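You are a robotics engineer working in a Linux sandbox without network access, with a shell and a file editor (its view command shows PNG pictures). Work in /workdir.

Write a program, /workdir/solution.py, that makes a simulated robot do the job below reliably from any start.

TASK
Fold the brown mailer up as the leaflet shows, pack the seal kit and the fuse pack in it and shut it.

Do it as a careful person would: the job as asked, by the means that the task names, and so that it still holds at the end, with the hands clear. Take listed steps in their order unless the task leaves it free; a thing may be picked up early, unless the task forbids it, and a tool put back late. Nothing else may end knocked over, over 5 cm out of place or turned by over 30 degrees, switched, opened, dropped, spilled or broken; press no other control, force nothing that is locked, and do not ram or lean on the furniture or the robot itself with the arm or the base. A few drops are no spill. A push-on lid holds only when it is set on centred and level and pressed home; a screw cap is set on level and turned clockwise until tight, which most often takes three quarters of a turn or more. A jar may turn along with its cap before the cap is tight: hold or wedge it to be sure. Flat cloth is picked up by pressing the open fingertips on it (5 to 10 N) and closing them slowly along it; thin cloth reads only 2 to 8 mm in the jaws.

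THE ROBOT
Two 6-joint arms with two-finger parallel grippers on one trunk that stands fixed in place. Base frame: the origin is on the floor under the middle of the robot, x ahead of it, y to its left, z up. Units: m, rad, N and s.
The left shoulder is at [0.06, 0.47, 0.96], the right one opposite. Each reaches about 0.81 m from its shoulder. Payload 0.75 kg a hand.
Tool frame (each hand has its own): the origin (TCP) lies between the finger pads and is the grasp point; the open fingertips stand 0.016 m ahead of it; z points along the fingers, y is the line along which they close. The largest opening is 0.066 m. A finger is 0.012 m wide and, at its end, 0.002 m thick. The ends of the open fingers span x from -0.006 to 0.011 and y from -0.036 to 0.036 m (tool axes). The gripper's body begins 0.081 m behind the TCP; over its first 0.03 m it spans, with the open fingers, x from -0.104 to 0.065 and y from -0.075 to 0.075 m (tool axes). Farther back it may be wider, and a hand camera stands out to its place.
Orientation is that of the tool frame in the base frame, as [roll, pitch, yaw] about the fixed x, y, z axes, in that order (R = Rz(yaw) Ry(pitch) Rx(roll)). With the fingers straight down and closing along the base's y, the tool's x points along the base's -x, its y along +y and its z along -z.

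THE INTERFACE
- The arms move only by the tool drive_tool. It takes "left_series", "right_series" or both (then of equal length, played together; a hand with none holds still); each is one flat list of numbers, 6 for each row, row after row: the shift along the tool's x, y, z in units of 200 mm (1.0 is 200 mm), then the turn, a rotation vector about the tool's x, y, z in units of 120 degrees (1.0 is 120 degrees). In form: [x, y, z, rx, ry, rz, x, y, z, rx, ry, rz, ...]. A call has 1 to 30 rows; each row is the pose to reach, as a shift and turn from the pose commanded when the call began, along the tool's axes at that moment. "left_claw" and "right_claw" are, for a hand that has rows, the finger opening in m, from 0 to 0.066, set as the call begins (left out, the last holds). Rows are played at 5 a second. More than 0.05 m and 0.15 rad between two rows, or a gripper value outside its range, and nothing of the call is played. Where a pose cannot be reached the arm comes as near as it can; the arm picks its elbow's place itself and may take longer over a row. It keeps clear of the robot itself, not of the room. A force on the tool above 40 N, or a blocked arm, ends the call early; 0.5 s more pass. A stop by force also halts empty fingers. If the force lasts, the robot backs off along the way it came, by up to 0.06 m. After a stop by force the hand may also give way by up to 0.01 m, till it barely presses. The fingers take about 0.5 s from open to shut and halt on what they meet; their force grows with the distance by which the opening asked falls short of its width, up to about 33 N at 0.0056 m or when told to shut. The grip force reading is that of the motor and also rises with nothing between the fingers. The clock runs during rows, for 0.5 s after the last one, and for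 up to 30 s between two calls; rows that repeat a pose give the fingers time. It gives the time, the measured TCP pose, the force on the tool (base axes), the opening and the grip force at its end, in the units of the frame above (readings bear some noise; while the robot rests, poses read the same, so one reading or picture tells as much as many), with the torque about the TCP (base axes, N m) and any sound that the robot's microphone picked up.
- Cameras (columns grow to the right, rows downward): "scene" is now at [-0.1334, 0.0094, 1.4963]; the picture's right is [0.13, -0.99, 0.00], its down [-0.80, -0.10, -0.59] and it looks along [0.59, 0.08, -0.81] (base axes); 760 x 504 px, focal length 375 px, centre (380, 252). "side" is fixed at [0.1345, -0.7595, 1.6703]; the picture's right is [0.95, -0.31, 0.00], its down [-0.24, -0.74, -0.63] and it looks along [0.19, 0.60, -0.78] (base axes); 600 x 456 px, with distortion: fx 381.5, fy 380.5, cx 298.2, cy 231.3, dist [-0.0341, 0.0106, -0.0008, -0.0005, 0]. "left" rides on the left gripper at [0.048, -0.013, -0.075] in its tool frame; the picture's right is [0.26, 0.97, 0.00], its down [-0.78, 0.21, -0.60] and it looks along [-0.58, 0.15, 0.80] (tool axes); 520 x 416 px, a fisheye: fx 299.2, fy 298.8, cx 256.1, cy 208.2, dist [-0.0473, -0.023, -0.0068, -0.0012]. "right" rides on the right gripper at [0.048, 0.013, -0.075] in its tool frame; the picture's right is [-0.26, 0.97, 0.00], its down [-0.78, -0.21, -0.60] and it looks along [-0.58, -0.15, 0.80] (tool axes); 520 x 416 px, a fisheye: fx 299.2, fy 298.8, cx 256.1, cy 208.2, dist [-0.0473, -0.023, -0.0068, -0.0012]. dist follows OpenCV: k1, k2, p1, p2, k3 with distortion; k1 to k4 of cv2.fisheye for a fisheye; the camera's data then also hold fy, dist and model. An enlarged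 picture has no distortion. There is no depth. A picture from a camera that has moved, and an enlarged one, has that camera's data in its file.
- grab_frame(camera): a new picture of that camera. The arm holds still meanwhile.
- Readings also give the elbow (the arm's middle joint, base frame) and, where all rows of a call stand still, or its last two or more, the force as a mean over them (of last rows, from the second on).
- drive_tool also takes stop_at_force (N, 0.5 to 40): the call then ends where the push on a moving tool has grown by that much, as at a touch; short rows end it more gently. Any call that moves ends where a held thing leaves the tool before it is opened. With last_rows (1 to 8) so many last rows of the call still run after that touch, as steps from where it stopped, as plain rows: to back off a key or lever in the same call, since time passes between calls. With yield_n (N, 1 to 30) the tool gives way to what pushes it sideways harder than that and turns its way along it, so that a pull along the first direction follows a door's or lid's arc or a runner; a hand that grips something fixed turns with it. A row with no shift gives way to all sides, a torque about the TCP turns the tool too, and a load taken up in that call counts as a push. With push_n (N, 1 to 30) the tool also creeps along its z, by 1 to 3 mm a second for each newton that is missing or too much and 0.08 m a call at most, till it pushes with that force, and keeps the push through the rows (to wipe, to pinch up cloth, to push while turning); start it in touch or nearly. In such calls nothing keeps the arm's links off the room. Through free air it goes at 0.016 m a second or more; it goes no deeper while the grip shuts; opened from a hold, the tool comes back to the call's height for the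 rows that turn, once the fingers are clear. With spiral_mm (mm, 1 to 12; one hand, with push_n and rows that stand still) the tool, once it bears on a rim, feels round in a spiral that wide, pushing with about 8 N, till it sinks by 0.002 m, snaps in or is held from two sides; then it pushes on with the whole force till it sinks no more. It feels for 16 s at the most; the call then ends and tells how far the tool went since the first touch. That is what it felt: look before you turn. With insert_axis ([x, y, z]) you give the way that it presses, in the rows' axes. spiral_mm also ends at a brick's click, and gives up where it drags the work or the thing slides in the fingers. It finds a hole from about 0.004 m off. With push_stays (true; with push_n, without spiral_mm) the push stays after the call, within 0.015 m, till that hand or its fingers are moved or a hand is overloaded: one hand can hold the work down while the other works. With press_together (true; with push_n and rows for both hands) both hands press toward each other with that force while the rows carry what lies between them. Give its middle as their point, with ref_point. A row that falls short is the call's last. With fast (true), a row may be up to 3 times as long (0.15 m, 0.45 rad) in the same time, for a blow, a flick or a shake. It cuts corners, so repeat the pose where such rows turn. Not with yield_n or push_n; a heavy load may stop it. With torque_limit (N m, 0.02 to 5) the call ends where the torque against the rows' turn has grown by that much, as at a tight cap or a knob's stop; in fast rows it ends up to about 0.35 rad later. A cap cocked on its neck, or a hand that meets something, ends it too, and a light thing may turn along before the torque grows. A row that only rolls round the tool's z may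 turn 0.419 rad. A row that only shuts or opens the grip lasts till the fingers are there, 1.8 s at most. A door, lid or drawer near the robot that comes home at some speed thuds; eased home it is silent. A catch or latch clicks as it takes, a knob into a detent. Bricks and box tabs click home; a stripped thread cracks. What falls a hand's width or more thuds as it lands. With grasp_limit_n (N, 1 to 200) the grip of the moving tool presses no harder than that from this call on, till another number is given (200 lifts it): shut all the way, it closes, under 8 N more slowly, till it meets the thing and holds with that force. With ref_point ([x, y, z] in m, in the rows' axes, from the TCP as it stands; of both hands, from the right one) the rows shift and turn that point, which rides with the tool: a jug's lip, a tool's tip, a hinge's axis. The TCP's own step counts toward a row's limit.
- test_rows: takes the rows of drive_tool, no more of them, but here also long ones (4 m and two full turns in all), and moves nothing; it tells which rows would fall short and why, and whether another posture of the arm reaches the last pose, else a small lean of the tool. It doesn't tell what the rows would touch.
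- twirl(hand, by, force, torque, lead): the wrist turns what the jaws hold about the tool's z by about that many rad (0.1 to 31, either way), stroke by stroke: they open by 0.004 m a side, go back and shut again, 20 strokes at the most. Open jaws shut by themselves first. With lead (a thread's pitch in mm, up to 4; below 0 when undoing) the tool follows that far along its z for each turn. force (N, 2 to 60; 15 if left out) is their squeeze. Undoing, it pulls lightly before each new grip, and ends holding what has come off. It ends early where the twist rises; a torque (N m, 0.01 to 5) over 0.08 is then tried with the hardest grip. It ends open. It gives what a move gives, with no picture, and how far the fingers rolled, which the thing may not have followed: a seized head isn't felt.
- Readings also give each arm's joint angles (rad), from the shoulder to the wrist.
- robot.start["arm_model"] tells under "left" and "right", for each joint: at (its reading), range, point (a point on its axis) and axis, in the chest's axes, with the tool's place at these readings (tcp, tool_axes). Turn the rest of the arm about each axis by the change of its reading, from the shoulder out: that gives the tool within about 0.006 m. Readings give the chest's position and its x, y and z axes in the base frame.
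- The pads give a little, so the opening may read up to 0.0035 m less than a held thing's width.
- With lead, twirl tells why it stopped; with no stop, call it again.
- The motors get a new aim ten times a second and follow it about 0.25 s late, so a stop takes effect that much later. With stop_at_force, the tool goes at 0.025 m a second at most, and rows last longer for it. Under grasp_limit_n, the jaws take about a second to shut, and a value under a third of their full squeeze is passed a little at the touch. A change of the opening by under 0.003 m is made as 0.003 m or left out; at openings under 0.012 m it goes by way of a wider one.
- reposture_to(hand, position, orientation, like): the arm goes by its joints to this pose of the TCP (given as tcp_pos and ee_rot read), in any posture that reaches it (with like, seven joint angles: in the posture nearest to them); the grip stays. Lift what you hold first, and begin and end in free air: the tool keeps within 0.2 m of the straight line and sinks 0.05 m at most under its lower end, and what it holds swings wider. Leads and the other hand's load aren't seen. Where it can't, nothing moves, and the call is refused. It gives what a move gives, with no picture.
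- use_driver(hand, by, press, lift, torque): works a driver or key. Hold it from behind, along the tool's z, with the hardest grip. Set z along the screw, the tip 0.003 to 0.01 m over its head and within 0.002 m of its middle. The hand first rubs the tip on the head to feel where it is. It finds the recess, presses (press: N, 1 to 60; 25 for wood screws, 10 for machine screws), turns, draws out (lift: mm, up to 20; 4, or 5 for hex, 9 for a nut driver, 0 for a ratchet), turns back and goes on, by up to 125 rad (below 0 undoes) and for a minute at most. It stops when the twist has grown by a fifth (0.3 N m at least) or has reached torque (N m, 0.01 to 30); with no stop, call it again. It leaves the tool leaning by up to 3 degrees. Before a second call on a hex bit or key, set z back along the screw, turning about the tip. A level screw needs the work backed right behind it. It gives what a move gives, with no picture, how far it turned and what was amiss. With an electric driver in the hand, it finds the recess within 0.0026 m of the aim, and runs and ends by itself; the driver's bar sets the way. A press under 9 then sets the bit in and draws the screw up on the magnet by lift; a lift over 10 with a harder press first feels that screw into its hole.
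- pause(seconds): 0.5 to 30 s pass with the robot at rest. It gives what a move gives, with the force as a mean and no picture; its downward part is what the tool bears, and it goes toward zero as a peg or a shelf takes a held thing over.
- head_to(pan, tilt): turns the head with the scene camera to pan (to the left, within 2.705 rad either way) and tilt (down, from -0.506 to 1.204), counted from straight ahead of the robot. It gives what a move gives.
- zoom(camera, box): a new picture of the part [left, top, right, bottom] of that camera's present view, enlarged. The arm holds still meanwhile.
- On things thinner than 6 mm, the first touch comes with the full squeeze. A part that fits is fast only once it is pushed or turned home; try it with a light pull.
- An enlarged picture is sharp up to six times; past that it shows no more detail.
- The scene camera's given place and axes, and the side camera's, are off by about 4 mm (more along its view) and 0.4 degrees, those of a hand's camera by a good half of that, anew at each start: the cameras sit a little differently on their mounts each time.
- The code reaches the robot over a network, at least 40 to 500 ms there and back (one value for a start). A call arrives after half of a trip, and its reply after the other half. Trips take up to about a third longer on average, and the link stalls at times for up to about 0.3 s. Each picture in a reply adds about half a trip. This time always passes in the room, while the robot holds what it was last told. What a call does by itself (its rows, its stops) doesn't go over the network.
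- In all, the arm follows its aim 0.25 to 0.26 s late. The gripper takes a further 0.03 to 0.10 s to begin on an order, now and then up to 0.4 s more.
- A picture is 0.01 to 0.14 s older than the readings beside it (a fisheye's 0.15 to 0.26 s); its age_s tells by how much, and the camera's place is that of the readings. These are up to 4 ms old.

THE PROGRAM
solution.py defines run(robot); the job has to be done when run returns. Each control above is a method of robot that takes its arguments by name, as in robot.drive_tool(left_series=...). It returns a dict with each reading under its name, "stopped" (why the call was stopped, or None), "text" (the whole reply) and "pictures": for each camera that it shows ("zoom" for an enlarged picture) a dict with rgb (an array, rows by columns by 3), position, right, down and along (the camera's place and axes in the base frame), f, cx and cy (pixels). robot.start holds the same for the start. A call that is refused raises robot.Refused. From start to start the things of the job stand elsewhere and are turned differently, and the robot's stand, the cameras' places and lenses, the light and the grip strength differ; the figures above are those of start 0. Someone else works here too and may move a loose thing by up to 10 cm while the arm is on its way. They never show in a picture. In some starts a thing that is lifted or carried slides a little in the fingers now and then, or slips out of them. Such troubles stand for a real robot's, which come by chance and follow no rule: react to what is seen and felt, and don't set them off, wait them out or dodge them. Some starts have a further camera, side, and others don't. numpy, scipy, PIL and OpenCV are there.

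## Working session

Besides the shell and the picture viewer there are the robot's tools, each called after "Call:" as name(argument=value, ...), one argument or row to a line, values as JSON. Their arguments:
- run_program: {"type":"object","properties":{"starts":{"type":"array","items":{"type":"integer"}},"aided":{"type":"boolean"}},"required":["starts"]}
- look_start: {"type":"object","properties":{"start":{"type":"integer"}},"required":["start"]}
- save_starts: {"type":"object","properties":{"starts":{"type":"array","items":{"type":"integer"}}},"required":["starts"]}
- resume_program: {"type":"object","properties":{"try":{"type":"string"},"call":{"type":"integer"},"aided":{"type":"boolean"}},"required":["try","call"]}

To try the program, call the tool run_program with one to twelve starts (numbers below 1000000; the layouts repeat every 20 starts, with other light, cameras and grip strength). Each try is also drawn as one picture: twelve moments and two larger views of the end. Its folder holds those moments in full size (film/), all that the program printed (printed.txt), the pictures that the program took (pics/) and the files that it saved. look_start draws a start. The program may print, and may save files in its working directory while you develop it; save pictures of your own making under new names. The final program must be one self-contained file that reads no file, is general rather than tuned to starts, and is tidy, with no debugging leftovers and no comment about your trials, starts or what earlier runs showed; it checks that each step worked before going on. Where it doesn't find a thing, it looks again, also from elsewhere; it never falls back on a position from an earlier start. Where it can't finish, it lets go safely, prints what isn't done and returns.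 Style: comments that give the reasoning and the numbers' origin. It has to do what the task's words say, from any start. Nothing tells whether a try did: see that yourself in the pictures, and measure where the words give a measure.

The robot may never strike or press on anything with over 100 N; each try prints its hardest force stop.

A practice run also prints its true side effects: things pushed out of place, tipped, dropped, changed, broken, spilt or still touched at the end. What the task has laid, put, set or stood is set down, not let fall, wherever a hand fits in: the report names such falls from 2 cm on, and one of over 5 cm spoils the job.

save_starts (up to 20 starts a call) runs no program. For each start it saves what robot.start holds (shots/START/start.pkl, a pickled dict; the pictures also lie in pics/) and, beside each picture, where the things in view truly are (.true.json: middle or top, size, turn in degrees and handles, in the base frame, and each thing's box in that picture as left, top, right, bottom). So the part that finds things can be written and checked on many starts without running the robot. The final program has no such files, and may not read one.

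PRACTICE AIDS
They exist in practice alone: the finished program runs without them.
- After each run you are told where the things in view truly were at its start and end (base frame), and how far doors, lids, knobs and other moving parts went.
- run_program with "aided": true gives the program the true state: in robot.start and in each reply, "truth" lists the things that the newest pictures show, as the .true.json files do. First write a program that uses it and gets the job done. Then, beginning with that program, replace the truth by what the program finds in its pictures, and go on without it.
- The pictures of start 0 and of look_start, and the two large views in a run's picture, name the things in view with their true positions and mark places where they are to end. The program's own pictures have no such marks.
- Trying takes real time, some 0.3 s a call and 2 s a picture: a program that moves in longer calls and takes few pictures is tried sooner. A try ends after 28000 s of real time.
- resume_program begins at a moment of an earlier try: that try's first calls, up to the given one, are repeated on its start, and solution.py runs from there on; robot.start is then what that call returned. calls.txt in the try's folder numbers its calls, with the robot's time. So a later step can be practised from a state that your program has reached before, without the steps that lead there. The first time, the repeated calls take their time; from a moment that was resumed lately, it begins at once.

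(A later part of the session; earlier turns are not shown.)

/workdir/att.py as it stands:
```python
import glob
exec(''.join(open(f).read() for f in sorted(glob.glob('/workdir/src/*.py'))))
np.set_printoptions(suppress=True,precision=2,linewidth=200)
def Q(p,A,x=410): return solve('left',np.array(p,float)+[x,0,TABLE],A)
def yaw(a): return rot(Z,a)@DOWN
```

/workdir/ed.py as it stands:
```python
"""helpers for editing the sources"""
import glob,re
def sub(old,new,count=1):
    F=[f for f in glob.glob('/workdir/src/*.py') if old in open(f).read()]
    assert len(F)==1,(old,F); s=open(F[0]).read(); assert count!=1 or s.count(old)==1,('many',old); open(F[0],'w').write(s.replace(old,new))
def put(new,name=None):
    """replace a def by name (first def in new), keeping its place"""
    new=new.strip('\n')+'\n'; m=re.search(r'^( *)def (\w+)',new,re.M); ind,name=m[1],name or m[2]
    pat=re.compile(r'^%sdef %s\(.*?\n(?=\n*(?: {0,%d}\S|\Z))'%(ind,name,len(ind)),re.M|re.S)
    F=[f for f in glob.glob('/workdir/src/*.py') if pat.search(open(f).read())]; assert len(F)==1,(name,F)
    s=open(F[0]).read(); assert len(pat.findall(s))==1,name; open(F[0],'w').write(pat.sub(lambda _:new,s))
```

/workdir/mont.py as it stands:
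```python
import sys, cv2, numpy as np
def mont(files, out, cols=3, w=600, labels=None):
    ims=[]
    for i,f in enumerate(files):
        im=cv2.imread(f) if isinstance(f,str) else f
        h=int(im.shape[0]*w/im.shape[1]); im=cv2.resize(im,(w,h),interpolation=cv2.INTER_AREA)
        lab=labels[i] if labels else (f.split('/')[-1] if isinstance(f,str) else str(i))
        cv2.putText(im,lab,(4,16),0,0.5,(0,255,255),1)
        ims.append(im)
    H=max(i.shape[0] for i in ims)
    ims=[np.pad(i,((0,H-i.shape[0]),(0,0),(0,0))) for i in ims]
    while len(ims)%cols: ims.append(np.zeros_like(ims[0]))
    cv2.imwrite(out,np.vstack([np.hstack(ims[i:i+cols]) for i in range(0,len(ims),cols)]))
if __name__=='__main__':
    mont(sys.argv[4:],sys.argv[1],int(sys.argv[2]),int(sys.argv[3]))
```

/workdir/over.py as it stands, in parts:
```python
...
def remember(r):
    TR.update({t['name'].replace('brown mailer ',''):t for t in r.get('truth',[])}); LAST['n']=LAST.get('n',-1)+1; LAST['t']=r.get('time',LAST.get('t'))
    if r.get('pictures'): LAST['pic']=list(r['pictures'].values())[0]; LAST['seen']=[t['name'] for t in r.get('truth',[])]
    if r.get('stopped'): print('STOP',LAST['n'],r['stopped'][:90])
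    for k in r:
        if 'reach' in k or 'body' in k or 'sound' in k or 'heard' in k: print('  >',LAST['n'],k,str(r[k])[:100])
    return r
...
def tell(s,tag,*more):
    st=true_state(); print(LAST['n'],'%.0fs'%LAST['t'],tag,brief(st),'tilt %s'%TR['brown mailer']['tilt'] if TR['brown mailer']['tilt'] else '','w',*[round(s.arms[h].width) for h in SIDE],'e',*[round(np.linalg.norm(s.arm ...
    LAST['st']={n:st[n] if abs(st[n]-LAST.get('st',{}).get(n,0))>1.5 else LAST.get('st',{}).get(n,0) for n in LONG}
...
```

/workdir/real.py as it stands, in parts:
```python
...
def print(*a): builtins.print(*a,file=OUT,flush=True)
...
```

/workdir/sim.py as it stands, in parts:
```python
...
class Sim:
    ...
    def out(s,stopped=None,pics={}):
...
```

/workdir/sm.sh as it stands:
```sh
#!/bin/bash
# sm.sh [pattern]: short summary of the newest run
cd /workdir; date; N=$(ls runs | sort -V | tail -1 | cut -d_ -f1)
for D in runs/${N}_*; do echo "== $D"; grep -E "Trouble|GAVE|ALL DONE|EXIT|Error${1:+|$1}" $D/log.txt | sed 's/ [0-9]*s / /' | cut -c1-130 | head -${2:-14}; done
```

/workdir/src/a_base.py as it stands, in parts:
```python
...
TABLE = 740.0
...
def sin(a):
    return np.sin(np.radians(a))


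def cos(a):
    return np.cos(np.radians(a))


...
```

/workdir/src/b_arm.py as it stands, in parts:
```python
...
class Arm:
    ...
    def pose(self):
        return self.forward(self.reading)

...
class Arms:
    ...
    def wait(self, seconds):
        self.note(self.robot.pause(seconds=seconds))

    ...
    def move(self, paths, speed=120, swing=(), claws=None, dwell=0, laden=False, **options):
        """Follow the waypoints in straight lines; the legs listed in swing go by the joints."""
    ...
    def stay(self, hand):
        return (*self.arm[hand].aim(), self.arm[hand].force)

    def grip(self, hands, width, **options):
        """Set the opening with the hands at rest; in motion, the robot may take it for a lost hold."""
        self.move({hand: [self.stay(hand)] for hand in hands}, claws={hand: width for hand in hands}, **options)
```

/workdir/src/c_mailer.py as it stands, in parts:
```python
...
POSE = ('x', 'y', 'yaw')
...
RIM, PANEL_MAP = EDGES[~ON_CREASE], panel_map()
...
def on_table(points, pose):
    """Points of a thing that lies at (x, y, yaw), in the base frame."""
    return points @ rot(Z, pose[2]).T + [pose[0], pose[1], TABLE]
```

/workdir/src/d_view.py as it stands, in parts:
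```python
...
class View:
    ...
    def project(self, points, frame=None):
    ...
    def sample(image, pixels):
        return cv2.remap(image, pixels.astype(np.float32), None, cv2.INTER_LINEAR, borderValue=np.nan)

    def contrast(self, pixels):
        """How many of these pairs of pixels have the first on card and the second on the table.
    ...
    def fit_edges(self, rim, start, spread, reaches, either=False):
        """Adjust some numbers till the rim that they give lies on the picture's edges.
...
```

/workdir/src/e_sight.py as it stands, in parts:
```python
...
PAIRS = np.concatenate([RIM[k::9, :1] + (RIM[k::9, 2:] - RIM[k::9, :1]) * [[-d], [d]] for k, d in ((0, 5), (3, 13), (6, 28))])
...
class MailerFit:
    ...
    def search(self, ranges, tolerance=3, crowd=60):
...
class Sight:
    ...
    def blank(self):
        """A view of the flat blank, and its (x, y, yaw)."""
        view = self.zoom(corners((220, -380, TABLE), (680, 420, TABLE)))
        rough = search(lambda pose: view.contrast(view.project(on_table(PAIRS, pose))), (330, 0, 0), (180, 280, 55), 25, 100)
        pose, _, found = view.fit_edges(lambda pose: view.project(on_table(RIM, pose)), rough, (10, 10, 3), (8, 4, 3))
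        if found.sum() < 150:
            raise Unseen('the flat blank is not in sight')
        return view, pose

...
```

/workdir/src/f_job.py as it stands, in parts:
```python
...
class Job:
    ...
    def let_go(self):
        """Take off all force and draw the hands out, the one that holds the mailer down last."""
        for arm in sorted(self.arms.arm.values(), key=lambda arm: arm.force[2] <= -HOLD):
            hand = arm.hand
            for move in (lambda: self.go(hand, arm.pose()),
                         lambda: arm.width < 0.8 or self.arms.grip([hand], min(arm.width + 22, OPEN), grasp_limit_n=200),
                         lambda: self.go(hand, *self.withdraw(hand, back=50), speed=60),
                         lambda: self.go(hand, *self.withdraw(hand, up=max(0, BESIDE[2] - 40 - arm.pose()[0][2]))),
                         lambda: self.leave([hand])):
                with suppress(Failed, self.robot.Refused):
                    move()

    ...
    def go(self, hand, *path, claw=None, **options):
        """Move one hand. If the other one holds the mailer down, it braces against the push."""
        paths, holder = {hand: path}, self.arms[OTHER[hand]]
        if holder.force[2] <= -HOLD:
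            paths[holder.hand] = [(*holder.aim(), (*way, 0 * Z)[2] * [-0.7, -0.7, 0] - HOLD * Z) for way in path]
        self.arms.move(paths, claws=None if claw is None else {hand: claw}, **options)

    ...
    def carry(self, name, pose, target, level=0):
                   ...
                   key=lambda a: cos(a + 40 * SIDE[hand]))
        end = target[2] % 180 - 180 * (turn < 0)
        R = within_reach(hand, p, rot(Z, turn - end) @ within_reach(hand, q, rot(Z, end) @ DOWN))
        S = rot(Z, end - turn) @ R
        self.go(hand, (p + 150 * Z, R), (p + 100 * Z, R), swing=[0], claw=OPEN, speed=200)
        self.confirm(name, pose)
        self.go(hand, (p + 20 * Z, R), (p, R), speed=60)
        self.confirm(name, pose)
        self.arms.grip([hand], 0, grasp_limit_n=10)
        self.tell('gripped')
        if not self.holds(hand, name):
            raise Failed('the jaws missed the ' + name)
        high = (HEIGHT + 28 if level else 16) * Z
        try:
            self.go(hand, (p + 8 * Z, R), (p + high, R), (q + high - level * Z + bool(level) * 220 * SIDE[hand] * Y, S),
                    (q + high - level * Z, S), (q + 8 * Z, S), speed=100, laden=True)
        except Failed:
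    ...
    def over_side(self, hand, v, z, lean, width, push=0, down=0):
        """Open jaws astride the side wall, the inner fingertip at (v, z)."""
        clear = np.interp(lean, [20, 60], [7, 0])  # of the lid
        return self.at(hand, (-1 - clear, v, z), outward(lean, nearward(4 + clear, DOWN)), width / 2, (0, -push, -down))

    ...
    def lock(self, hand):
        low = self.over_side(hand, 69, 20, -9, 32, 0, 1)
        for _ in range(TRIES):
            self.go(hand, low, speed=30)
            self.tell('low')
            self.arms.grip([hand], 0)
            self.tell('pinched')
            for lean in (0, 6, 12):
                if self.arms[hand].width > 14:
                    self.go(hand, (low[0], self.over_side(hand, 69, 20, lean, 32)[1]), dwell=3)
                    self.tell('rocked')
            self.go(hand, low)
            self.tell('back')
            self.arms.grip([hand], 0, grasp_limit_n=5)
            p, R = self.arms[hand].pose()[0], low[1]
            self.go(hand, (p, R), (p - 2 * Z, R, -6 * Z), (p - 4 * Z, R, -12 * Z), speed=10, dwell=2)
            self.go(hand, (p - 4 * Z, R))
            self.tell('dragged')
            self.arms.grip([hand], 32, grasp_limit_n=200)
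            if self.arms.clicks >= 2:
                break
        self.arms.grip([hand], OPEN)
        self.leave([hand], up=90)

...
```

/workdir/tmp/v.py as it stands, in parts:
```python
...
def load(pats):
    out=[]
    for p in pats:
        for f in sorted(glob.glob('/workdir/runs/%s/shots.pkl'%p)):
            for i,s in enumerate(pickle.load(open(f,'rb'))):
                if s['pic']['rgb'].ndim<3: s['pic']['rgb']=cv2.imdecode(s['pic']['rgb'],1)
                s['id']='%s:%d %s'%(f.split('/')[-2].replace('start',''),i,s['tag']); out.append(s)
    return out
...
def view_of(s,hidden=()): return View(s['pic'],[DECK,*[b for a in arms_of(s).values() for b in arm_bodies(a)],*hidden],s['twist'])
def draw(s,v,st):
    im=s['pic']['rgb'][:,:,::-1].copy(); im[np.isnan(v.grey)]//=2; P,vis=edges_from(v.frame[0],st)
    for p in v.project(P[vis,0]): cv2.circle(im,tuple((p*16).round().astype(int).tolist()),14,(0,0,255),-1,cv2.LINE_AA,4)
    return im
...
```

Call:
resume_program(
  try="083_start33",
  call=258,
  aided=true,
)

```text
start 33: the program ran to its end; ended at 583 s after 5 calls; force stops 0; side effects: spares mailer right side is still touched; spares mailer right inner is still touched; picture: runs/088_start33/film.png
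truly, at the start (base frame, m): brown mailer middle [0.322, -0.071, 0.741], turned -114.0 degrees; seal kit middle [0.513, 0.27, 0.749], turned 22.0 degrees; brown mailer inside top [0.326, -0.072, 0.743], turned -114.0 degrees; fuse pack middle [0.476, -0.379, 0.749], turned 128.0 degrees; brown mailer right back ear middle [0.355, -0.217, 0.741], turned to 0.0 degrees (shut 90.0, open 0.0); brown mailer left outer wall middle [0.375, 0.048, 0.741], turned to -0.0 degrees (shut 90.0, open 0.0); brown mailer left wall top middle [0.389, 0.08, 0.741], turned to 0.0 degrees (shut 90.0, open 0.0); brown mailer left front ear middle [0.289, 0.076, 0.741], turned to -0.0 degrees (shut 90.0, open 0.0); brown mailer left inner wall middle [0.402, 0.112, 0.741], turned to 0.0 degrees (shut 90.0, open 0.0); brown mailer right lid wing middle [0.443, -0.244, 0.741], turned to 0.0 degrees (shut 90.0, open 0.0); brown mailer right outer wall middle [0.27, -0.19, 0.741], turned to -0.0 degrees (shut 90.0, open 0.0); brown mailer back wall middle [0.405, -0.107, 0.741], turned to -0.0 degrees (shut 90.0, open 0.0); brown mailer right wall top middle [0.256, -0.222, 0.741], turned to 0.0 degrees (shut 90.0, open 0.0); brown mailer right inner wall middle [0.242, -0.253, 0.741], turned to 0.0 degrees (shut 90.0, open 0.0); brown mailer left back ear middle [0.453, 0.004, 0.741], turned to 0.0 degrees (shut 90.0, open 0.0); brown mailer lid middle [0.487, -0.143, 0.741], turned to -0.0 degrees (shut 90.0, open 0.0)
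truly, at the end (base frame, m): brown mailer middle [0.412, -0.011, 0.742], turned -89.0 degrees; seal kit middle [0.414, 0.398, 0.749], turned 91.0 degrees; brown mailer inside top [0.416, -0.011, 0.744], turned -89.0 degrees; fuse pack middle [0.475, -0.379, 0.749], turned 129.0 degrees; brown mailer right inner wall middle [0.413, -0.092, 0.776], turned to 69.7 degrees (shut 90.0, open 0.0); brown mailer right outer wall middle [0.413, -0.108, 0.775], turned to 90.4 degrees (shut 90.0, open 0.0); brown mailer right front ear middle [0.38, -0.105, 0.773], turned to 90.9 degrees (shut 90.0, open 0.0); brown mailer right wall top middle [0.413, -0.104, 0.806], turned to 91.7 degrees (shut 90.0, open 0.0); brown mailer front wall middle [0.353, -0.011, 0.774], turned to 90.3 degrees (shut 90.0, open 0.0); brown mailer back wall middle [0.471, -0.01, 0.774], turned to 89.8 degrees (shut 90.0, open 0.0); brown mailer right lid wing middle [0.486, -0.119, 0.863], turned to -0.0 degrees (shut 90.0, open 0.0); brown mailer lid middle [0.484, -0.009, 0.861], turned to -13.5 degrees (shut 90.0, open 0.0); brown mailer left inner wall middle [0.411, 0.081, 0.775], turned to 98.5 degrees (shut 90.0, open 0.0); brown mailer left wall top middle [0.41, 0.085, 0.805], turned to 80.8 degrees (shut 90.0, open 0.0); brown mailer left outer wall middle [0.41, 0.088, 0.773], turned to 89.6 degrees (shut 90.0, open 0.0); brown mailer left back ear middle [0.443, 0.085, 0.772], turned to 89.5 degrees (shut 90.0, open 0.0)
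truly, parts that move: brown mailer right back ear turns from 90 (shut) to 0 (open) degrees: 0 at the start, 0 to 0 on the way, 0 at the end; brown mailer left outer wall turns from 90 (shut) to 0 (open) degrees: -0 at the start, -0 to 89.6 on the way, 89.6 at the end; brown mailer left wall top turns from 90 (shut) to 0 (open) degrees: 0 at the start, 0 to 80.8 on the way, 80.8 at the end; brown mailer left front ear turns from 90 (shut) to 0 (open) degrees: -0 at the start, -0 to -0 on the way, -0 at the end; brown mailer left inner wall turns from 90 (shut) to 0 (open) degrees: 0 at the start, 0 to 98.5 on the way, 98.5 at the end; brown mailer right lid wing turns from 90 (shut) to 0 (open) degrees: 0 at the start, 0 to 0 on the way, -0 at the end; brown mailer right outer wall turns from 90 (shut) to 0 (open) degrees: -0 at the start, -0 to 90.4 on the way, 90.4 at the end; brown mailer back wall turns from 90 (shut) to 0 (open) degrees: -0 at the start, -0 to 89.8 on the way, 89.8 at the end
```

```bash
cd /workdir && ./sm.sh . 30; ls runs/088*/pics
```

```text
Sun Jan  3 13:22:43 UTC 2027
== runs/088_start33
260 low 411 -12 0.3 | front=90 back=90 lid=-14 lfe=90 lbe=90 lo=90 lt=81 li=98 rfe=91 rbe=90 ro=89 rt=98 ri=59  w 0 40 e 2 4
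262 pinched 412 -10 0.6 | rt=93 ri=68  w 0 34 e 2 2
263 back 412 -11 0.9 |  tilt 1 w 0 26 e 2 1
263 end 412 -11 0.9 | front=90 back=90 lid=-14 lfe=90 lbe=90 lo=90 lt=81 li=98 rfe=91 rbe=90 ro=90 rt=92 ri=70 tilt 1 w 0 26 e 2 1
309_zoom.json
309_zoom.png
```

View /workdir/runs/088_start33/pics/309_zoom.png

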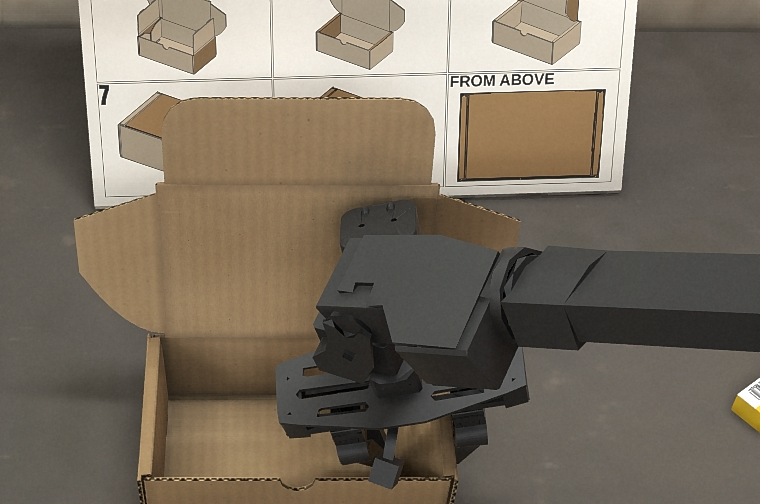

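```bash
cd /workdir && sed -i "s/    if r.get('stopped'): print/    LAST['f']=[r.get(h+'_finger_force') for h in SIDE]\n    if r.get('stopped'): print/" over.py && cat > tmp/t1.py <<'EOF'
h='right' if j.locked else 'left'
low=j.over_side(h,69,20,-9,32,0,1); T=lambda t:j.tell(t,LAST['f'][1],round(j.arms[h].width,1))
j.go(h,low,speed=30); T('low')
j.arms.grip([h],0); T('pinched')
j.arms.wait(1); T('wait')
j.go(h,(low[0],j.over_side(h,69,20,0,32)[1])); T('rock')
j.arms.grip([h],4); T('4')
j.go(h,(low[0],j.over_side(h,69,20,6,32)[1])); T('rock')
j.arms.grip([h],0); T('0')
j.go(h,low); T('back')
EOF
python real.py stay=083_start33:258 tmp/t1.py
```

```text
(no output)
```

Call:
resume_program(
  try="083_start33",
  call=258,
  aided=true,
)

```text
start 33: the program ran to its end; ended at 588 s after 8 calls; force stops 0; side effects: spares mailer right side is still touched; spares mailer right inner is still touched; picture: runs/089_start33/film.png
truly, at the start (base frame, m): brown mailer middle [0.322, -0.071, 0.741], turned -114.0 degrees; seal kit middle [0.513, 0.27, 0.749], turned 22.0 degrees; brown mailer inside top [0.326, -0.072, 0.743], turned -114.0 degrees; fuse pack middle [0.476, -0.379, 0.749], turned 128.0 degrees; brown mailer right back ear middle [0.355, -0.217, 0.741], turned to 0.0 degrees (shut 90.0, open 0.0); brown mailer left outer wall middle [0.375, 0.048, 0.741], turned to -0.0 degrees (shut 90.0, open 0.0); brown mailer left wall top middle [0.389, 0.08, 0.741], turned to 0.0 degrees (shut 90.0, open 0.0); brown mailer left front ear middle [0.289, 0.076, 0.741], turned to -0.0 degrees (shut 90.0, open 0.0); brown mailer left inner wall middle [0.402, 0.112, 0.741], turned to 0.0 degrees (shut 90.0, open 0.0); brown mailer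 right lid wing middle [0.443, -0.244, 0.741], turned to 0.0 degrees (shut 90.0, open 0.0); brown mailer right outer wall middle [0.27, -0.19, 0.741], turned to -0.0 degrees (shut 90.0, open 0.0); brown mailer back wall middle [0.405, -0.107, 0.741], turned to -0.0 degrees (shut 90.0, open 0.0); brown mailer right wall top middle [0.256, -0.222, 0.741], turned to 0.0 degrees (shut 90.0, open 0.0); brown mailer right inner wall middle [0.242, -0.253, 0.741], turned to 0.0 degrees (shut 90.0, open 0.0); brown mailer left back ear middle [0.453, 0.004, 0.741], turned to 0.0 degrees (shut 90.0, open 0.0); brown mailer lid middle [0.487, -0.143, 0.741], turned to -0.0 degrees (shut 90.0, open 0.0)
truly, at the end (base frame, m): brown mailer middle [0.413, -0.01, 0.741], turned -89.0 degrees; seal kit middle [0.414, 0.398, 0.749], turned 91.0 degrees; brown mailer inside top [0.417, -0.009, 0.743], turned -89.0 degrees; fuse pack middle [0.475, -0.379, 0.749], turned 129.0 degrees; brown mailer right inner wall middle [0.414, -0.091, 0.775], turned to 73.3 degrees (shut 90.0, open 0.0); brown mailer right outer wall middle [0.414, -0.108, 0.773], turned to 90.4 degrees (shut 90.0, open 0.0); brown mailer right front ear middle [0.382, -0.105, 0.772], turned to 90.7 degrees (shut 90.0, open 0.0); brown mailer right wall top middle [0.414, -0.104, 0.805], turned to 89.2 degrees (shut 90.0, open 0.0); brown mailer front wall middle [0.354, -0.01, 0.773], turned to 90.2 degrees (shut 90.0, open 0.0); brown mailer back wall middle [0.472, -0.009, 0.773], turned to 89.8 degrees (shut 90.0, open 0.0); brown mailer right lid wing middle [0.487, -0.119, 0.861], turned to -0.0 degrees (shut 90.0, open 0.0); brown mailer lid middle [0.485, -0.008, 0.86], turned to -13.5 degrees (shut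 90.0, open 0.0); brown mailer left inner wall middle [0.411, 0.082, 0.775], turned to 98.5 degrees (shut 90.0, open 0.0); brown mailer left wall top middle [0.411, 0.086, 0.805], turned to 80.8 degrees (shut 90.0, open 0.0); brown mailer left outer wall middle [0.411, 0.089, 0.773], turned to 89.6 degrees (shut 90.0, open 0.0); brown mailer left back ear middle [0.444, 0.086, 0.772], turned to 89.5 degrees (shut 90.0, open 0.0)
truly, parts that move: brown mailer right back ear turns from 90 (shut) to 0 (open) degrees: 0 at the start, 0 to 0 on the way, 0 at the end; brown mailer left outer wall turns from 90 (shut) to 0 (open) degrees: -0 at the start, -0 to 89.6 on the way, 89.6 at the end; brown mailer left wall top turns from 90 (shut) to 0 (open) degrees: 0 at the start, 0 to 80.8 on the way, 80.8 at the end; brown mailer left front ear turns from 90 (shut) to 0 (open) degrees: -0 at the start, -0 to -0 on the way, -0 at the end; brown mailer left inner wall turns from 90 (shut) to 0 (open) degrees: 0 at the start, 0 to 98.5 on the way, 98.5 at the end; brown mailer right lid wing turns from 90 (shut) to 0 (open) degrees: 0 at the start, 0 to 0 on the way, -0 at the end; brown mailer right outer wall turns from 90 (shut) to 0 (open) degrees: -0 at the start, -0 to 90.4 on the way, 90.4 at the end; brown mailer back wall turns from 90 (shut) to 0 (open) degrees: -0 at the start, -0 to 89.8 on the way, 89.8 at the end
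```

```bash
cd /workdir && ./sm.sh . 30
```

```text
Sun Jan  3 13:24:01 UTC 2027
== runs/089_start33
259 low 411 -12 0.3 | front=90 back=90 lid=-14 lfe=90 lbe=90 lo=90 lt=81 li=98 rfe=91 rbe=90 ro=89 rt=98 ri=61  w 0 31 e 2 3 1.4 3
260 pinched 411 -12 0.3 | rt=94 ri=67  w 0 28 e 2 3 8.0 27.6
261 wait 411 -12 0.3 |   w 0 28 e 2 3 7.7 27.5
262 rock 411 -11 0.3 | rfe=90  w 0 23 e 2 2 8.5 22.9
263 4 411 -11 0.3 |   w 0 23 e 2 2 8.7 22.9
264 rock 411 -9 0.9 |   w 0 22 e 2 1 8.4 22.0
265 0 411 -9 0.9 |   w 0 22 e 2 1 8.6 21.9
266 back 413 -10 0.9 | rt=89 ri=73  w 0 25 e 2 2 10.9 25.0
266 end 413 -10 0.9 | front=90 back=90 lid=-14 lfe=90 lbe=90 lo=90 lt=81 li=98 rfe=91 rbe=90 ro=90 rt=89 ri=73  w 0 25 e 2 2 [([0.
```

```bash
cd /workdir && cat > tmp/t1.py <<'EOF'
h='left'
T=lambda t:j.tell(t,LAST['f'][0],round(j.arms[h].width,1))
j.arms.grip([h],0); T('pinched'); T('pinched')
j.arms.wait(1); T('wait')
j.arms.grip([h],0); T('0')
j.arms.grip([h],4); T('4')
j.arms.grip([h],j.arms[h].width+4); j.arms.grip([h],0); T('0')
EOF
python real.py stay=083_start22:191 tmp/t1.py
```

```text
(no output)
```

Call:
resume_program(
  try="083_start22",
  call=191,
  aided=true,
)

```text
start 22: the program ran to its end; ended at 437 s after 6 calls; force stops 0; side effects: spares mailer left side is still touched; spares mailer left inner is still touched; picture: runs/090_start22/film.png
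truly, at the start (base frame, m): brown mailer middle [0.313, 0.0, 0.741], turned -109.0 degrees; seal kit middle [0.562, 0.228, 0.749], turned -3.0 degrees; brown mailer inside top [0.317, -0.001, 0.743], turned -109.0 degrees; fuse pack middle [0.493, -0.415, 0.749], turned 44.0 degrees; brown mailer left outer wall middle [0.355, 0.123, 0.741], turned to -0.0 degrees (shut 90.0, open 0.0); brown mailer left wall top middle [0.366, 0.156, 0.741], turned to 0.0 degrees (shut 90.0, open 0.0); brown mailer left front ear middle [0.267, 0.143, 0.741], turned to -0.0 degrees (shut 90.0, open 0.0); brown mailer left inner wall middle [0.377, 0.189, 0.741], turned to 0.0 degrees (shut 90.0, open 0.0); brown mailer right back ear middle [0.359, -0.144, 0.741], turned to 0.0 degrees (shut 90.0, open 0.0); brown mailer left back ear middle [0.436, 0.086, 0.741], turned to 0.0 degrees (shut 90.0, open 0.0); brown mailer right inner wall middle [0.25, -0.189, 0.741], turned to 0.0 degrees (shut 90.0, open 0.0); brown mailer right wall top middle [0.261, -0.156, 0.741], turned to 0.0 degrees (shut 90.0, open 0.0); brown mailer front wall middle [0.228, 0.029, 0.741], turned to 0.0 degrees (shut 90.0, open 0.0); brown mailer right lid wing middle [0.449, -0.162, 0.741], turned to 0.0 degrees (shut 90.0, open 0.0); brown mailer right outer wall middle [0.272, -0.123, 0.741], turned to -0.0 degrees (shut 90.0, open 0.0); brown mailer back wall middle [0.399, -0.029, 0.741], turned to -0.0 degrees (shut 90.0, open 0.0)
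truly, at the end (base frame, m): brown mailer middle [0.415, -0.015, 0.742], turned -89.0 degrees; seal kit middle [0.418, 0.396, 0.749], turned 91.0 degrees; brown mailer inside top [0.419, -0.015, 0.743], turned -89.0 degrees; fuse pack middle [0.493, -0.415, 0.749], turned 44.0 degrees; brown mailer left inner wall middle [0.414, 0.077, 0.775], turned to 99.3 degrees (shut 90.0, open 0.0); brown mailer left outer wall middle [0.414, 0.083, 0.773], turned to 90.4 degrees (shut 90.0, open 0.0); brown mailer left front ear middle [0.38, 0.08, 0.772], turned to 90.0 degrees (shut 90.0, open 0.0); brown mailer left wall top middle [0.414, 0.079, 0.805], turned to 81.1 degrees (shut 90.0, open 0.0); brown mailer front wall middle [0.355, -0.016, 0.773], turned to 88.5 degrees (shut 90.0, open 0.0); brown mailer back wall middle [0.475, -0.014, 0.773], turned to 89.3 degrees (shut 90.0, open 0.0); brown mailer left lid wing middle [0.487, 0.096, 0.861], turned to 0.0 degrees (shut 90.0, open 0.0); brown mailer lid middle [0.489, -0.014, 0.86], turned to -13.0 degrees (shut 90.0, open 0.0); brown mailer right inner wall middle [0.418, -0.214, 0.742], turned to -0.0 degrees (shut 90.0, open 0.0); brown mailer tuck flap middle [0.509, -0.014, 0.943], turned to -0.0 degrees (shut 90.0, open 0.0); brown mailer right front ear middle [0.353, -0.137, 0.772], turned to -8.6 degrees (shut 90.0, open 0.0); brown mailer right outer wall middle [0.417, -0.145, 0.742], turned to 0.1 degrees (shut 90.0, open 0.0)
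truly, parts that move: brown mailer left outer wall turns from 90 (shut) to 0 (open) degrees: -0 at the start, -0 to 90.4 on the way, 90.4 at the end; brown mailer left wall top turns from 90 (shut) to 0 (open) degrees: 0 at the start, 0 to 99.5 on the way, 81.1 at the end; brown mailer left front ear turns from 90 (shut) to 0 (open) degrees: -0 at the start, -0 to 90.1 on the way, 90 at the end; brown mailer left inner wall turns from 90 (shut) to 0 (open) degrees: 0 at the start, 0 to 104.6 on the way, 99.3 at the end; brown mailer right back ear turns from 90 (shut) to 0 (open) degrees: 0 at the start, -10 to 0 on the way, -10 at the end; brown mailer left back ear turns from 90 (shut) to 0 (open) degrees: 0 at the start, 0 to 0 on the way, 0 at the end; brown mailer right inner wall turns from 90 (shut) to 0 (open) degrees: 0 at the start, 0 to 0 on the way, -0 at the end; brown mailer right wall top turns from 90 (shut) to 0 (open) degrees: 0 at the start, 0 to 0 on the way, 0 at the end
```

```bash
cd /workdir && ./sm.sh . 30
```

```text
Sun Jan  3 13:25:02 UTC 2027
== runs/090_start22
192 pinched 415 -7 -0.3 | front=89 back=90 lid=-13 lfe=90 lbe=90 lo=90 lt=83 li=81 rfe=-9 rbe=-10  w 24 30 e 3 1 16.7 23.6
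192 pinched 415 -7 -0.3 |   w 24 30 e 3 1 16.7 23.6
193 wait 416 -13 0.3 | lt=76 li=105  w 10 30 e 3 1 16.9 10.5
194 0 416 -13 0.3 |   w 10 30 e 3 1 17.0 10.5
195 4 416 -13 0.3 |   w 10 30 e 3 1 17.2 10.5
  > 197 heard click, click
197 0 415 -15 0.9 | lt=81 li=99  w 10 30 e 3 1 21.1 10.5
197 end 415 -15 0.9 | front=88 back=89 lid=-13 lfe=90 lbe=90 lo=90 lt=81 li=99 rfe=-9 rbe=-10  w 10 30 e 3 1 [([0.418, 0.396, 0.74
```

```bash
cd /workdir && cat > tmp/e.py <<'EOF'
from ed import *
sub('''            self.arms.grip([hand], 0)
            self.tell('pinched')
            for lean in (0, 6, 12):
                if self.arms[hand].width > 14:
                    self.go(hand, (low[0], self.over_side(hand, 69, 20, lean, 32)[1]), dwell=3)
                    self.tell('rocked')
            self.go(hand, low)
            self.tell('back')
''','''            self.arms.grip([hand], 0)
            self.arms.wait(3)
            self.tell('pinched')
''')
put('''
    def grip(self, hands, width, limit=200):
        """Set the opening with the hands at rest; in motion, the robot may take it for a lost hold."""
        self.move({hand: [self.stay(hand)] for hand in hands}, claws=dict.fromkeys(hands, width), grasp_limit_n=limit)
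''')
sub(", grasp_limit_n=200","",0)
sub("grasp_limit_n=10","limit=10")
sub("grasp_limit_n=5","limit=5")
EOF
PYTHONPATH=. python tmp/e.py; cd tmp; cat > sh.py <<'EOF'
from v import *
I=[];L=[]
for s in load(['083_start27','083_start37','083_start36','081_start8']):
    if not s['tag'].startswith('blank'): continue
    v=view_of(s); T=s['state']; pose,_,found=v.fit_edges(lambda pose: v.project(on_table(RIM, pose)), [T[k] for k in POSE], (10, 10, 3), (8, 4, 3)); print(s['id'],s['n'],pose.round(1),found.sum(),v.contrast(v.project(on_table(PAIRS,pose))).round())
    if len(I)<2: I.append(draw(s,v,{**T,**dict(zip(POSE,pose))})); L.append(s['id'])
mont(I,'/workdir/tmp/a.png',2,700,L)
EOF
python sh.py
```

```text
083_27:0 blank calibrate 6 [254.5  51.8  -2.9] 231 79.0
083_27:1 blank calibrate 51 [254.5  51.7  -2.9] 235 79.0
083_27:2 blank calibrate 65 [253.4  47.9  -2.9] 230 79.0
083_27:3 blank calibrate 110 [253.4  48.   -2.9] 227 79.0
083_27:20 blank is_placed 149 [256.2  48.9  -2.4] 309 80.0
083_27:21 blank is_placed 157 [299.9   0.7  -0.3] 410 89.0
083_37:0 blank calibrate 6 [270.7 -63.5   1.3] 276 82.0
083_37:1 blank calibrate 51 [270.7 -63.5   1.3] 274 82.0
083_37:12 blank is_placed 74 [267.6 -59.1   1.5] 314 82.0
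083_37:13 blank is_placed 82 [298.3  -1.    0.8] 410 90.0
083_36:0 blank calibrate 6 [277.   40.6  -2.4] 300 85.0
083_36:1 blank calibrate 51 [276.9  40.5  -2.3] 299 85.0
083_36:18 blank is_placed 88 [273.3  39.5  -2.1] 316 83.0
083_36:19 blank is_placed 96 [299.2   1.9  -0.1] 408 90.0
081_8:0 blank calibrate 6 [246.1 -36.6  23.9] 329 75.0
081_8:1 blank calibrate 51 [246.1 -36.6  24. ] 329 75.0
081_8:18 blank is_placed 88 [250.3 -30.3  23.4] 334 77.0
081_8:19 blank is_placed 96 [299.8  -1.4   0.2] 411 90.0
```

View /workdir/tmp/a.png

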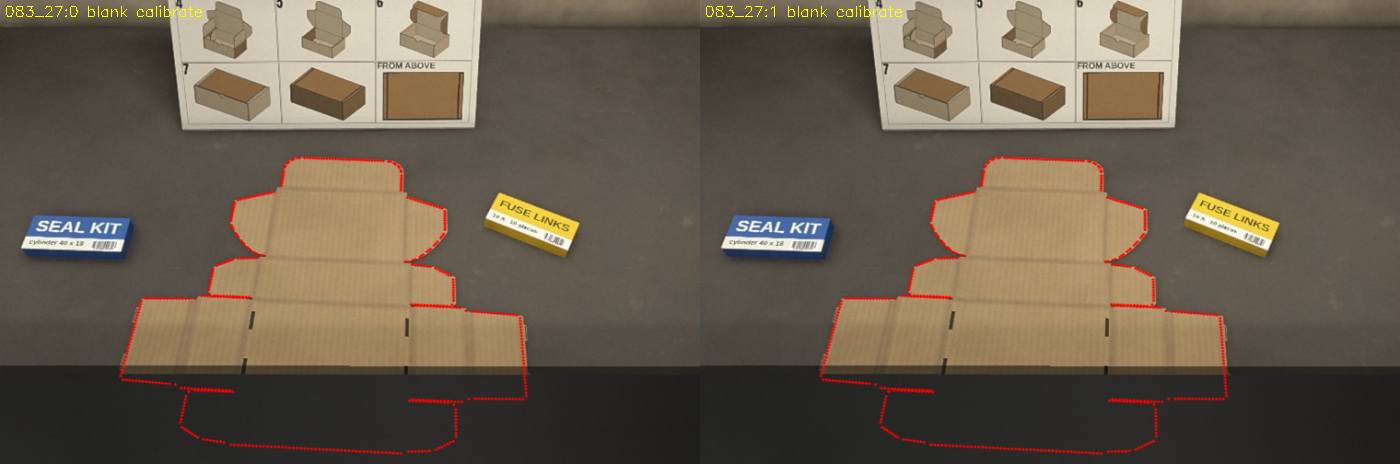

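```bash
cd /workdir/tmp; cat > sh.py <<'EOF'
from v import *
s=load(['083_start27'])[1]; view=view_of(s); r,c=int(sys.argv[1]),int(sys.argv[2]); t=time.time(); out=[]
for k in range(40):
    rough = search(lambda pose: view.contrast(view.project(on_table(PAIRS, pose))), (330, 0, 0), (180, 280, 55), r, c)
    pose, _, found = view.fit_edges(lambda pose: view.project(on_table(RIM, pose)), rough, (10, 10, 3), (8, 4, 3))
    if abs(pose-[254.5,51.7,-2.9]).max()>1: out.append((rough.round(),found.sum(),view.contrast(view.project(on_table(PAIRS, rough))).round()))
print(r,c,'%.1fs'%((time.time()-t)/40),*out,sep='\n')
EOF
python sh.py 25 100 & python sh.py 50 150; wait
```

```text
25
100
0.9s
(array([298., -59.,  42.]), np.int64(32), np.float64(51.0))
50
150
2.4s
```

```bash
cd /workdir; sed -i 's/(180, 280, 55), 25, 100)/(180, 280, 55), 40, 150)/' src/e_sight.py; python - <<'EOF'
import json,glob
f=sorted(glob.glob('shots/0/pics/*scene*.true.json'))[0]
d=json.load(open(f)); d=d if isinstance(d,list) else d.get('things',d)
for t in d:
    if t['name'] in('brown mailer','brown mailer inside','seal kit','fuse pack','brown mailer lid'): print(t)
EOF
```

```text
{'name': 'brown mailer', 'centre': [0.342, 0.127, 0.741], 'size': [0.196, 0.118, 0.003], 'yaw': -82.0, 'tilt': 0, 'foot_top_z': [0.74, 0.743], 'box': [313, 250, 399, 293]}
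{'name': 'seal kit', 'centre': [0.592, 0.402, 0.749], 'size': [0.125, 0.052, 0.019], 'yaw': -153.0, 'tilt': 0, 'foot_top_z': [0.74, 0.759], 'box': [261, 167, 289, 205]}
{'name': 'brown mailer inside', 'top': [0.346, 0.128, 0.743], 'size': [0.152, 0.091], 'yaw': -82.0}
{'name': 'fuse pack', 'centre': [0.615, -0.2, 0.749], 'size': [0.11, 0.048, 0.018], 'yaw': 79.0, 'tilt': 0, 'foot_top_z': [0.74, 0.758], 'box': [468, 186, 512, 212]}
{'name': 'brown mailer lid', 'centre': [0.52, 0.154, 0.741], 'moves': 'turns', 'axis': [0.15, -0.99, 0.0], 'pivot': [0.463, 0.145, 0.741], 'now': -0.0, 'shut_open': [90.0, 0.0], 'box': [323, 198, 391, 231]}
```

View /workdir/runs/083_start21/film.png

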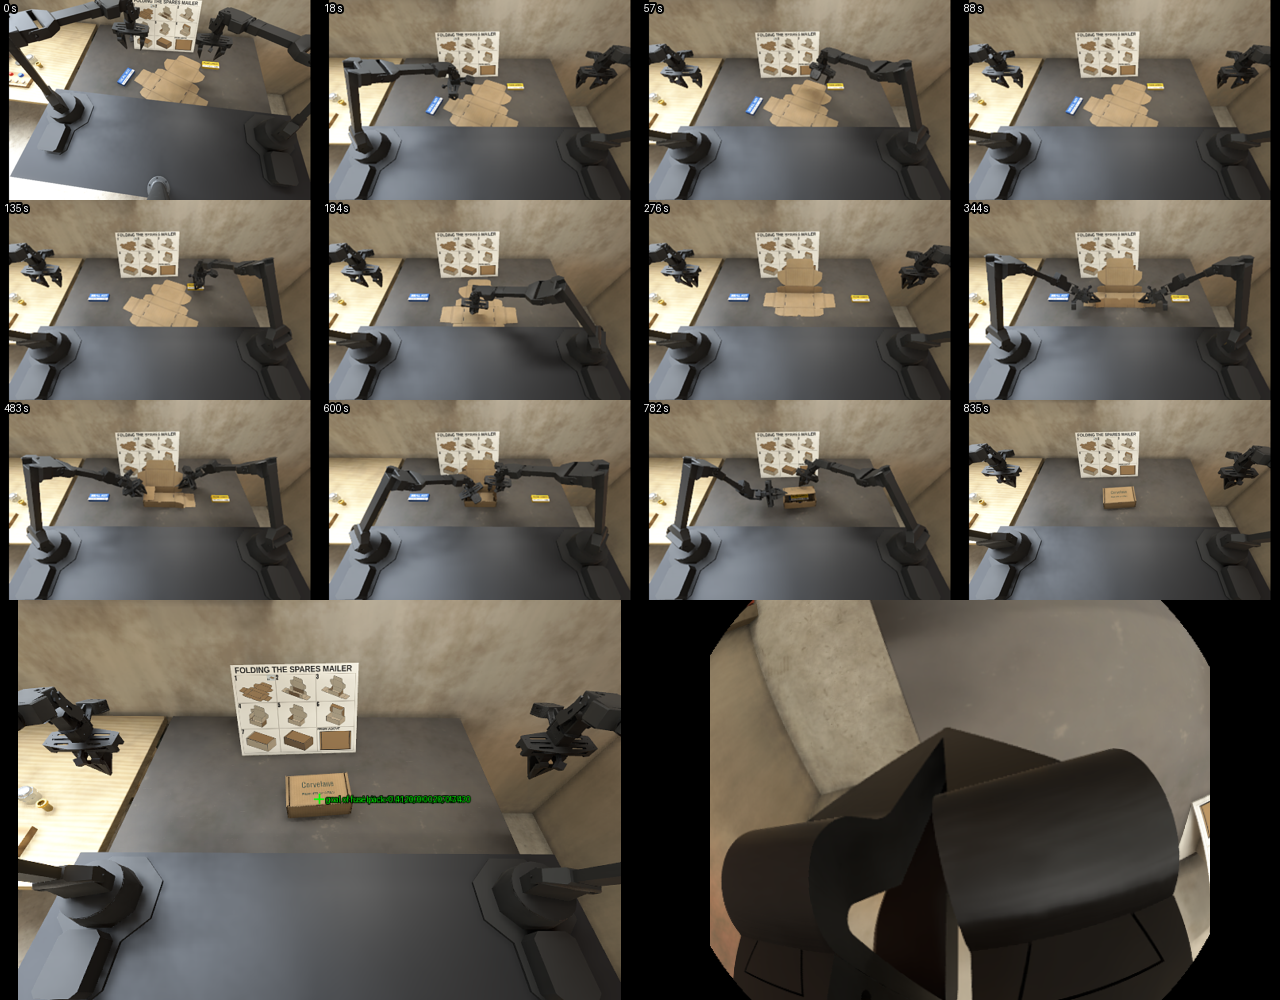

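```bash
cd /workdir; python - <<'EOF'
import json,glob,numpy as np
for n in range(20):
    T={}
    for m in (n,n+20,n+40):
      for f in glob.glob('shots/%d/pics/*.true.json'%m):
        d=json.load(open(f)); d=d if isinstance(d,list) else d.get('things',d); T.update({t['name']:t for t in d})
    m=T['brown mailer']; l=T.get('leaflet'); a=np.radians(m['yaw']+90)
    print(n,m['centre'][:2],m['yaw']+90,'tip %.0f'%(m['centre'][0]*1000+290*np.cos(a)+70*abs(np.sin(a))), l and (l['centre'],l['yaw'],l['size'],l['tilt']), [T[k]['centre'][:2] for k in('seal kit','fuse pack')])
EOF
```

```text
0 [0.342, 0.127] 8.0 tip 639 None [[0.592, 0.402], [0.615, -0.2]]
1 [0.298, -0.002] -24.0 tip 591 ([0.715, 0.077, 0.873], -87.0, [0.42, 0.193, 0.265], 0) [[0.359, 0.281], [0.522, -0.251]]
2 [0.313, 0.0] -19.0 tip 610 None [[0.562, 0.228], [0.493, -0.415]]
3 [0.366, 0.125] 30.0 tip 652 None [[0.358, 0.451], [0.369, -0.286]]
4 [0.33, 0.01] 26.0 tip 621 None [[0.354, 0.376], [0.53, -0.116]]
5 [0.34, -0.038] -19.0 tip 637 None [[0.382, 0.306], [0.386, -0.385]]
6 [0.343, -0.005] 7.0 tip 639 None [[0.539, 0.279], [0.5, -0.23]]
7 [0.255, 0.046] -3.0 tip 548 None [[0.406, 0.366], [0.429, -0.212]]
8 [0.254, -0.029] 24.0 tip 547 None [[0.517, 0.317], [0.529, -0.331]]
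9 [0.305, 0.026] 3.0 tip 598 None [[0.524, 0.311], [0.54, -0.284]]
10 [0.287, -0.03] 4.0 tip 581 None [[0.477, 0.238], [0.519, -0.291]]
11 [0.266, 0.01] -28.0 tip 555 None [[0.43, 0.32], [0.39, -0.283]]
12 [0.288, 0.045] 19.0 tip 585 ([0.699, 0.044, 0.873], -85.0, [0.42, 0.193, 0.265], 0) [[0.411, 0.334], [0.569, -0.243]]
13 [0.322, -0.071] -24.0 tip 615 None [[0.513, 0.27], [0.476, -0.379]]
14 [0.329, 0.047] -8.0 tip 626 None [[0.545, 0.277], [0.546, -0.152]]
15 [0.281, 0.03] -33.0 tip 562 None [[0.475, 0.332], [0.377, -0.275]]
16 [0.274, 0.038] -2.0 tip 566 None [[0.419, 0.271], [0.56, -0.213]]
17 [0.266, -0.059] 1.0 tip 557 None [[0.507, 0.209], [0.466, -0.397]]
18 [0.326, 0.144] -9.0 tip 623 None [[0.476, 0.375], [0.485, -0.337]]
19 [0.33, -0.055] -20.0 tip 626 None [[0.551, 0.283], [0.49, -0.304]]
```

```bash
cd /workdir/tmp; cat > sh.py <<'EOF'
from v import *
R={}
for D in glob.glob('/workdir/runs/08[013]_*'):
    n=int(D.split('start')[1])%20
    if n in R: continue
    S=[s for s in load([D.split('/')[-1]]) if s['tag']=='blank is_placed']
    if len(S)<2: continue
    s=S[-1]; v=view_of(s); x,y=np.meshgrid(np.arange(720,540,-1),np.arange(130,-130,-1),indexing='ij')
    im=v.sample(np.float32(s['pic']['rgb']),v.project(np.dstack([x,y,0*x+TABLE]))); im=np.uint8(np.nan_to_num(im))[:,:,::-1].copy(); im[120,::6]=(0,0,255); R[n]=im
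mont([R[n] for n in sorted(R)],'/workdir/tmp/a.png',5,260,[str(n) for n in sorted(R)])
EOF
python sh.py
```

```text
(no output)
```

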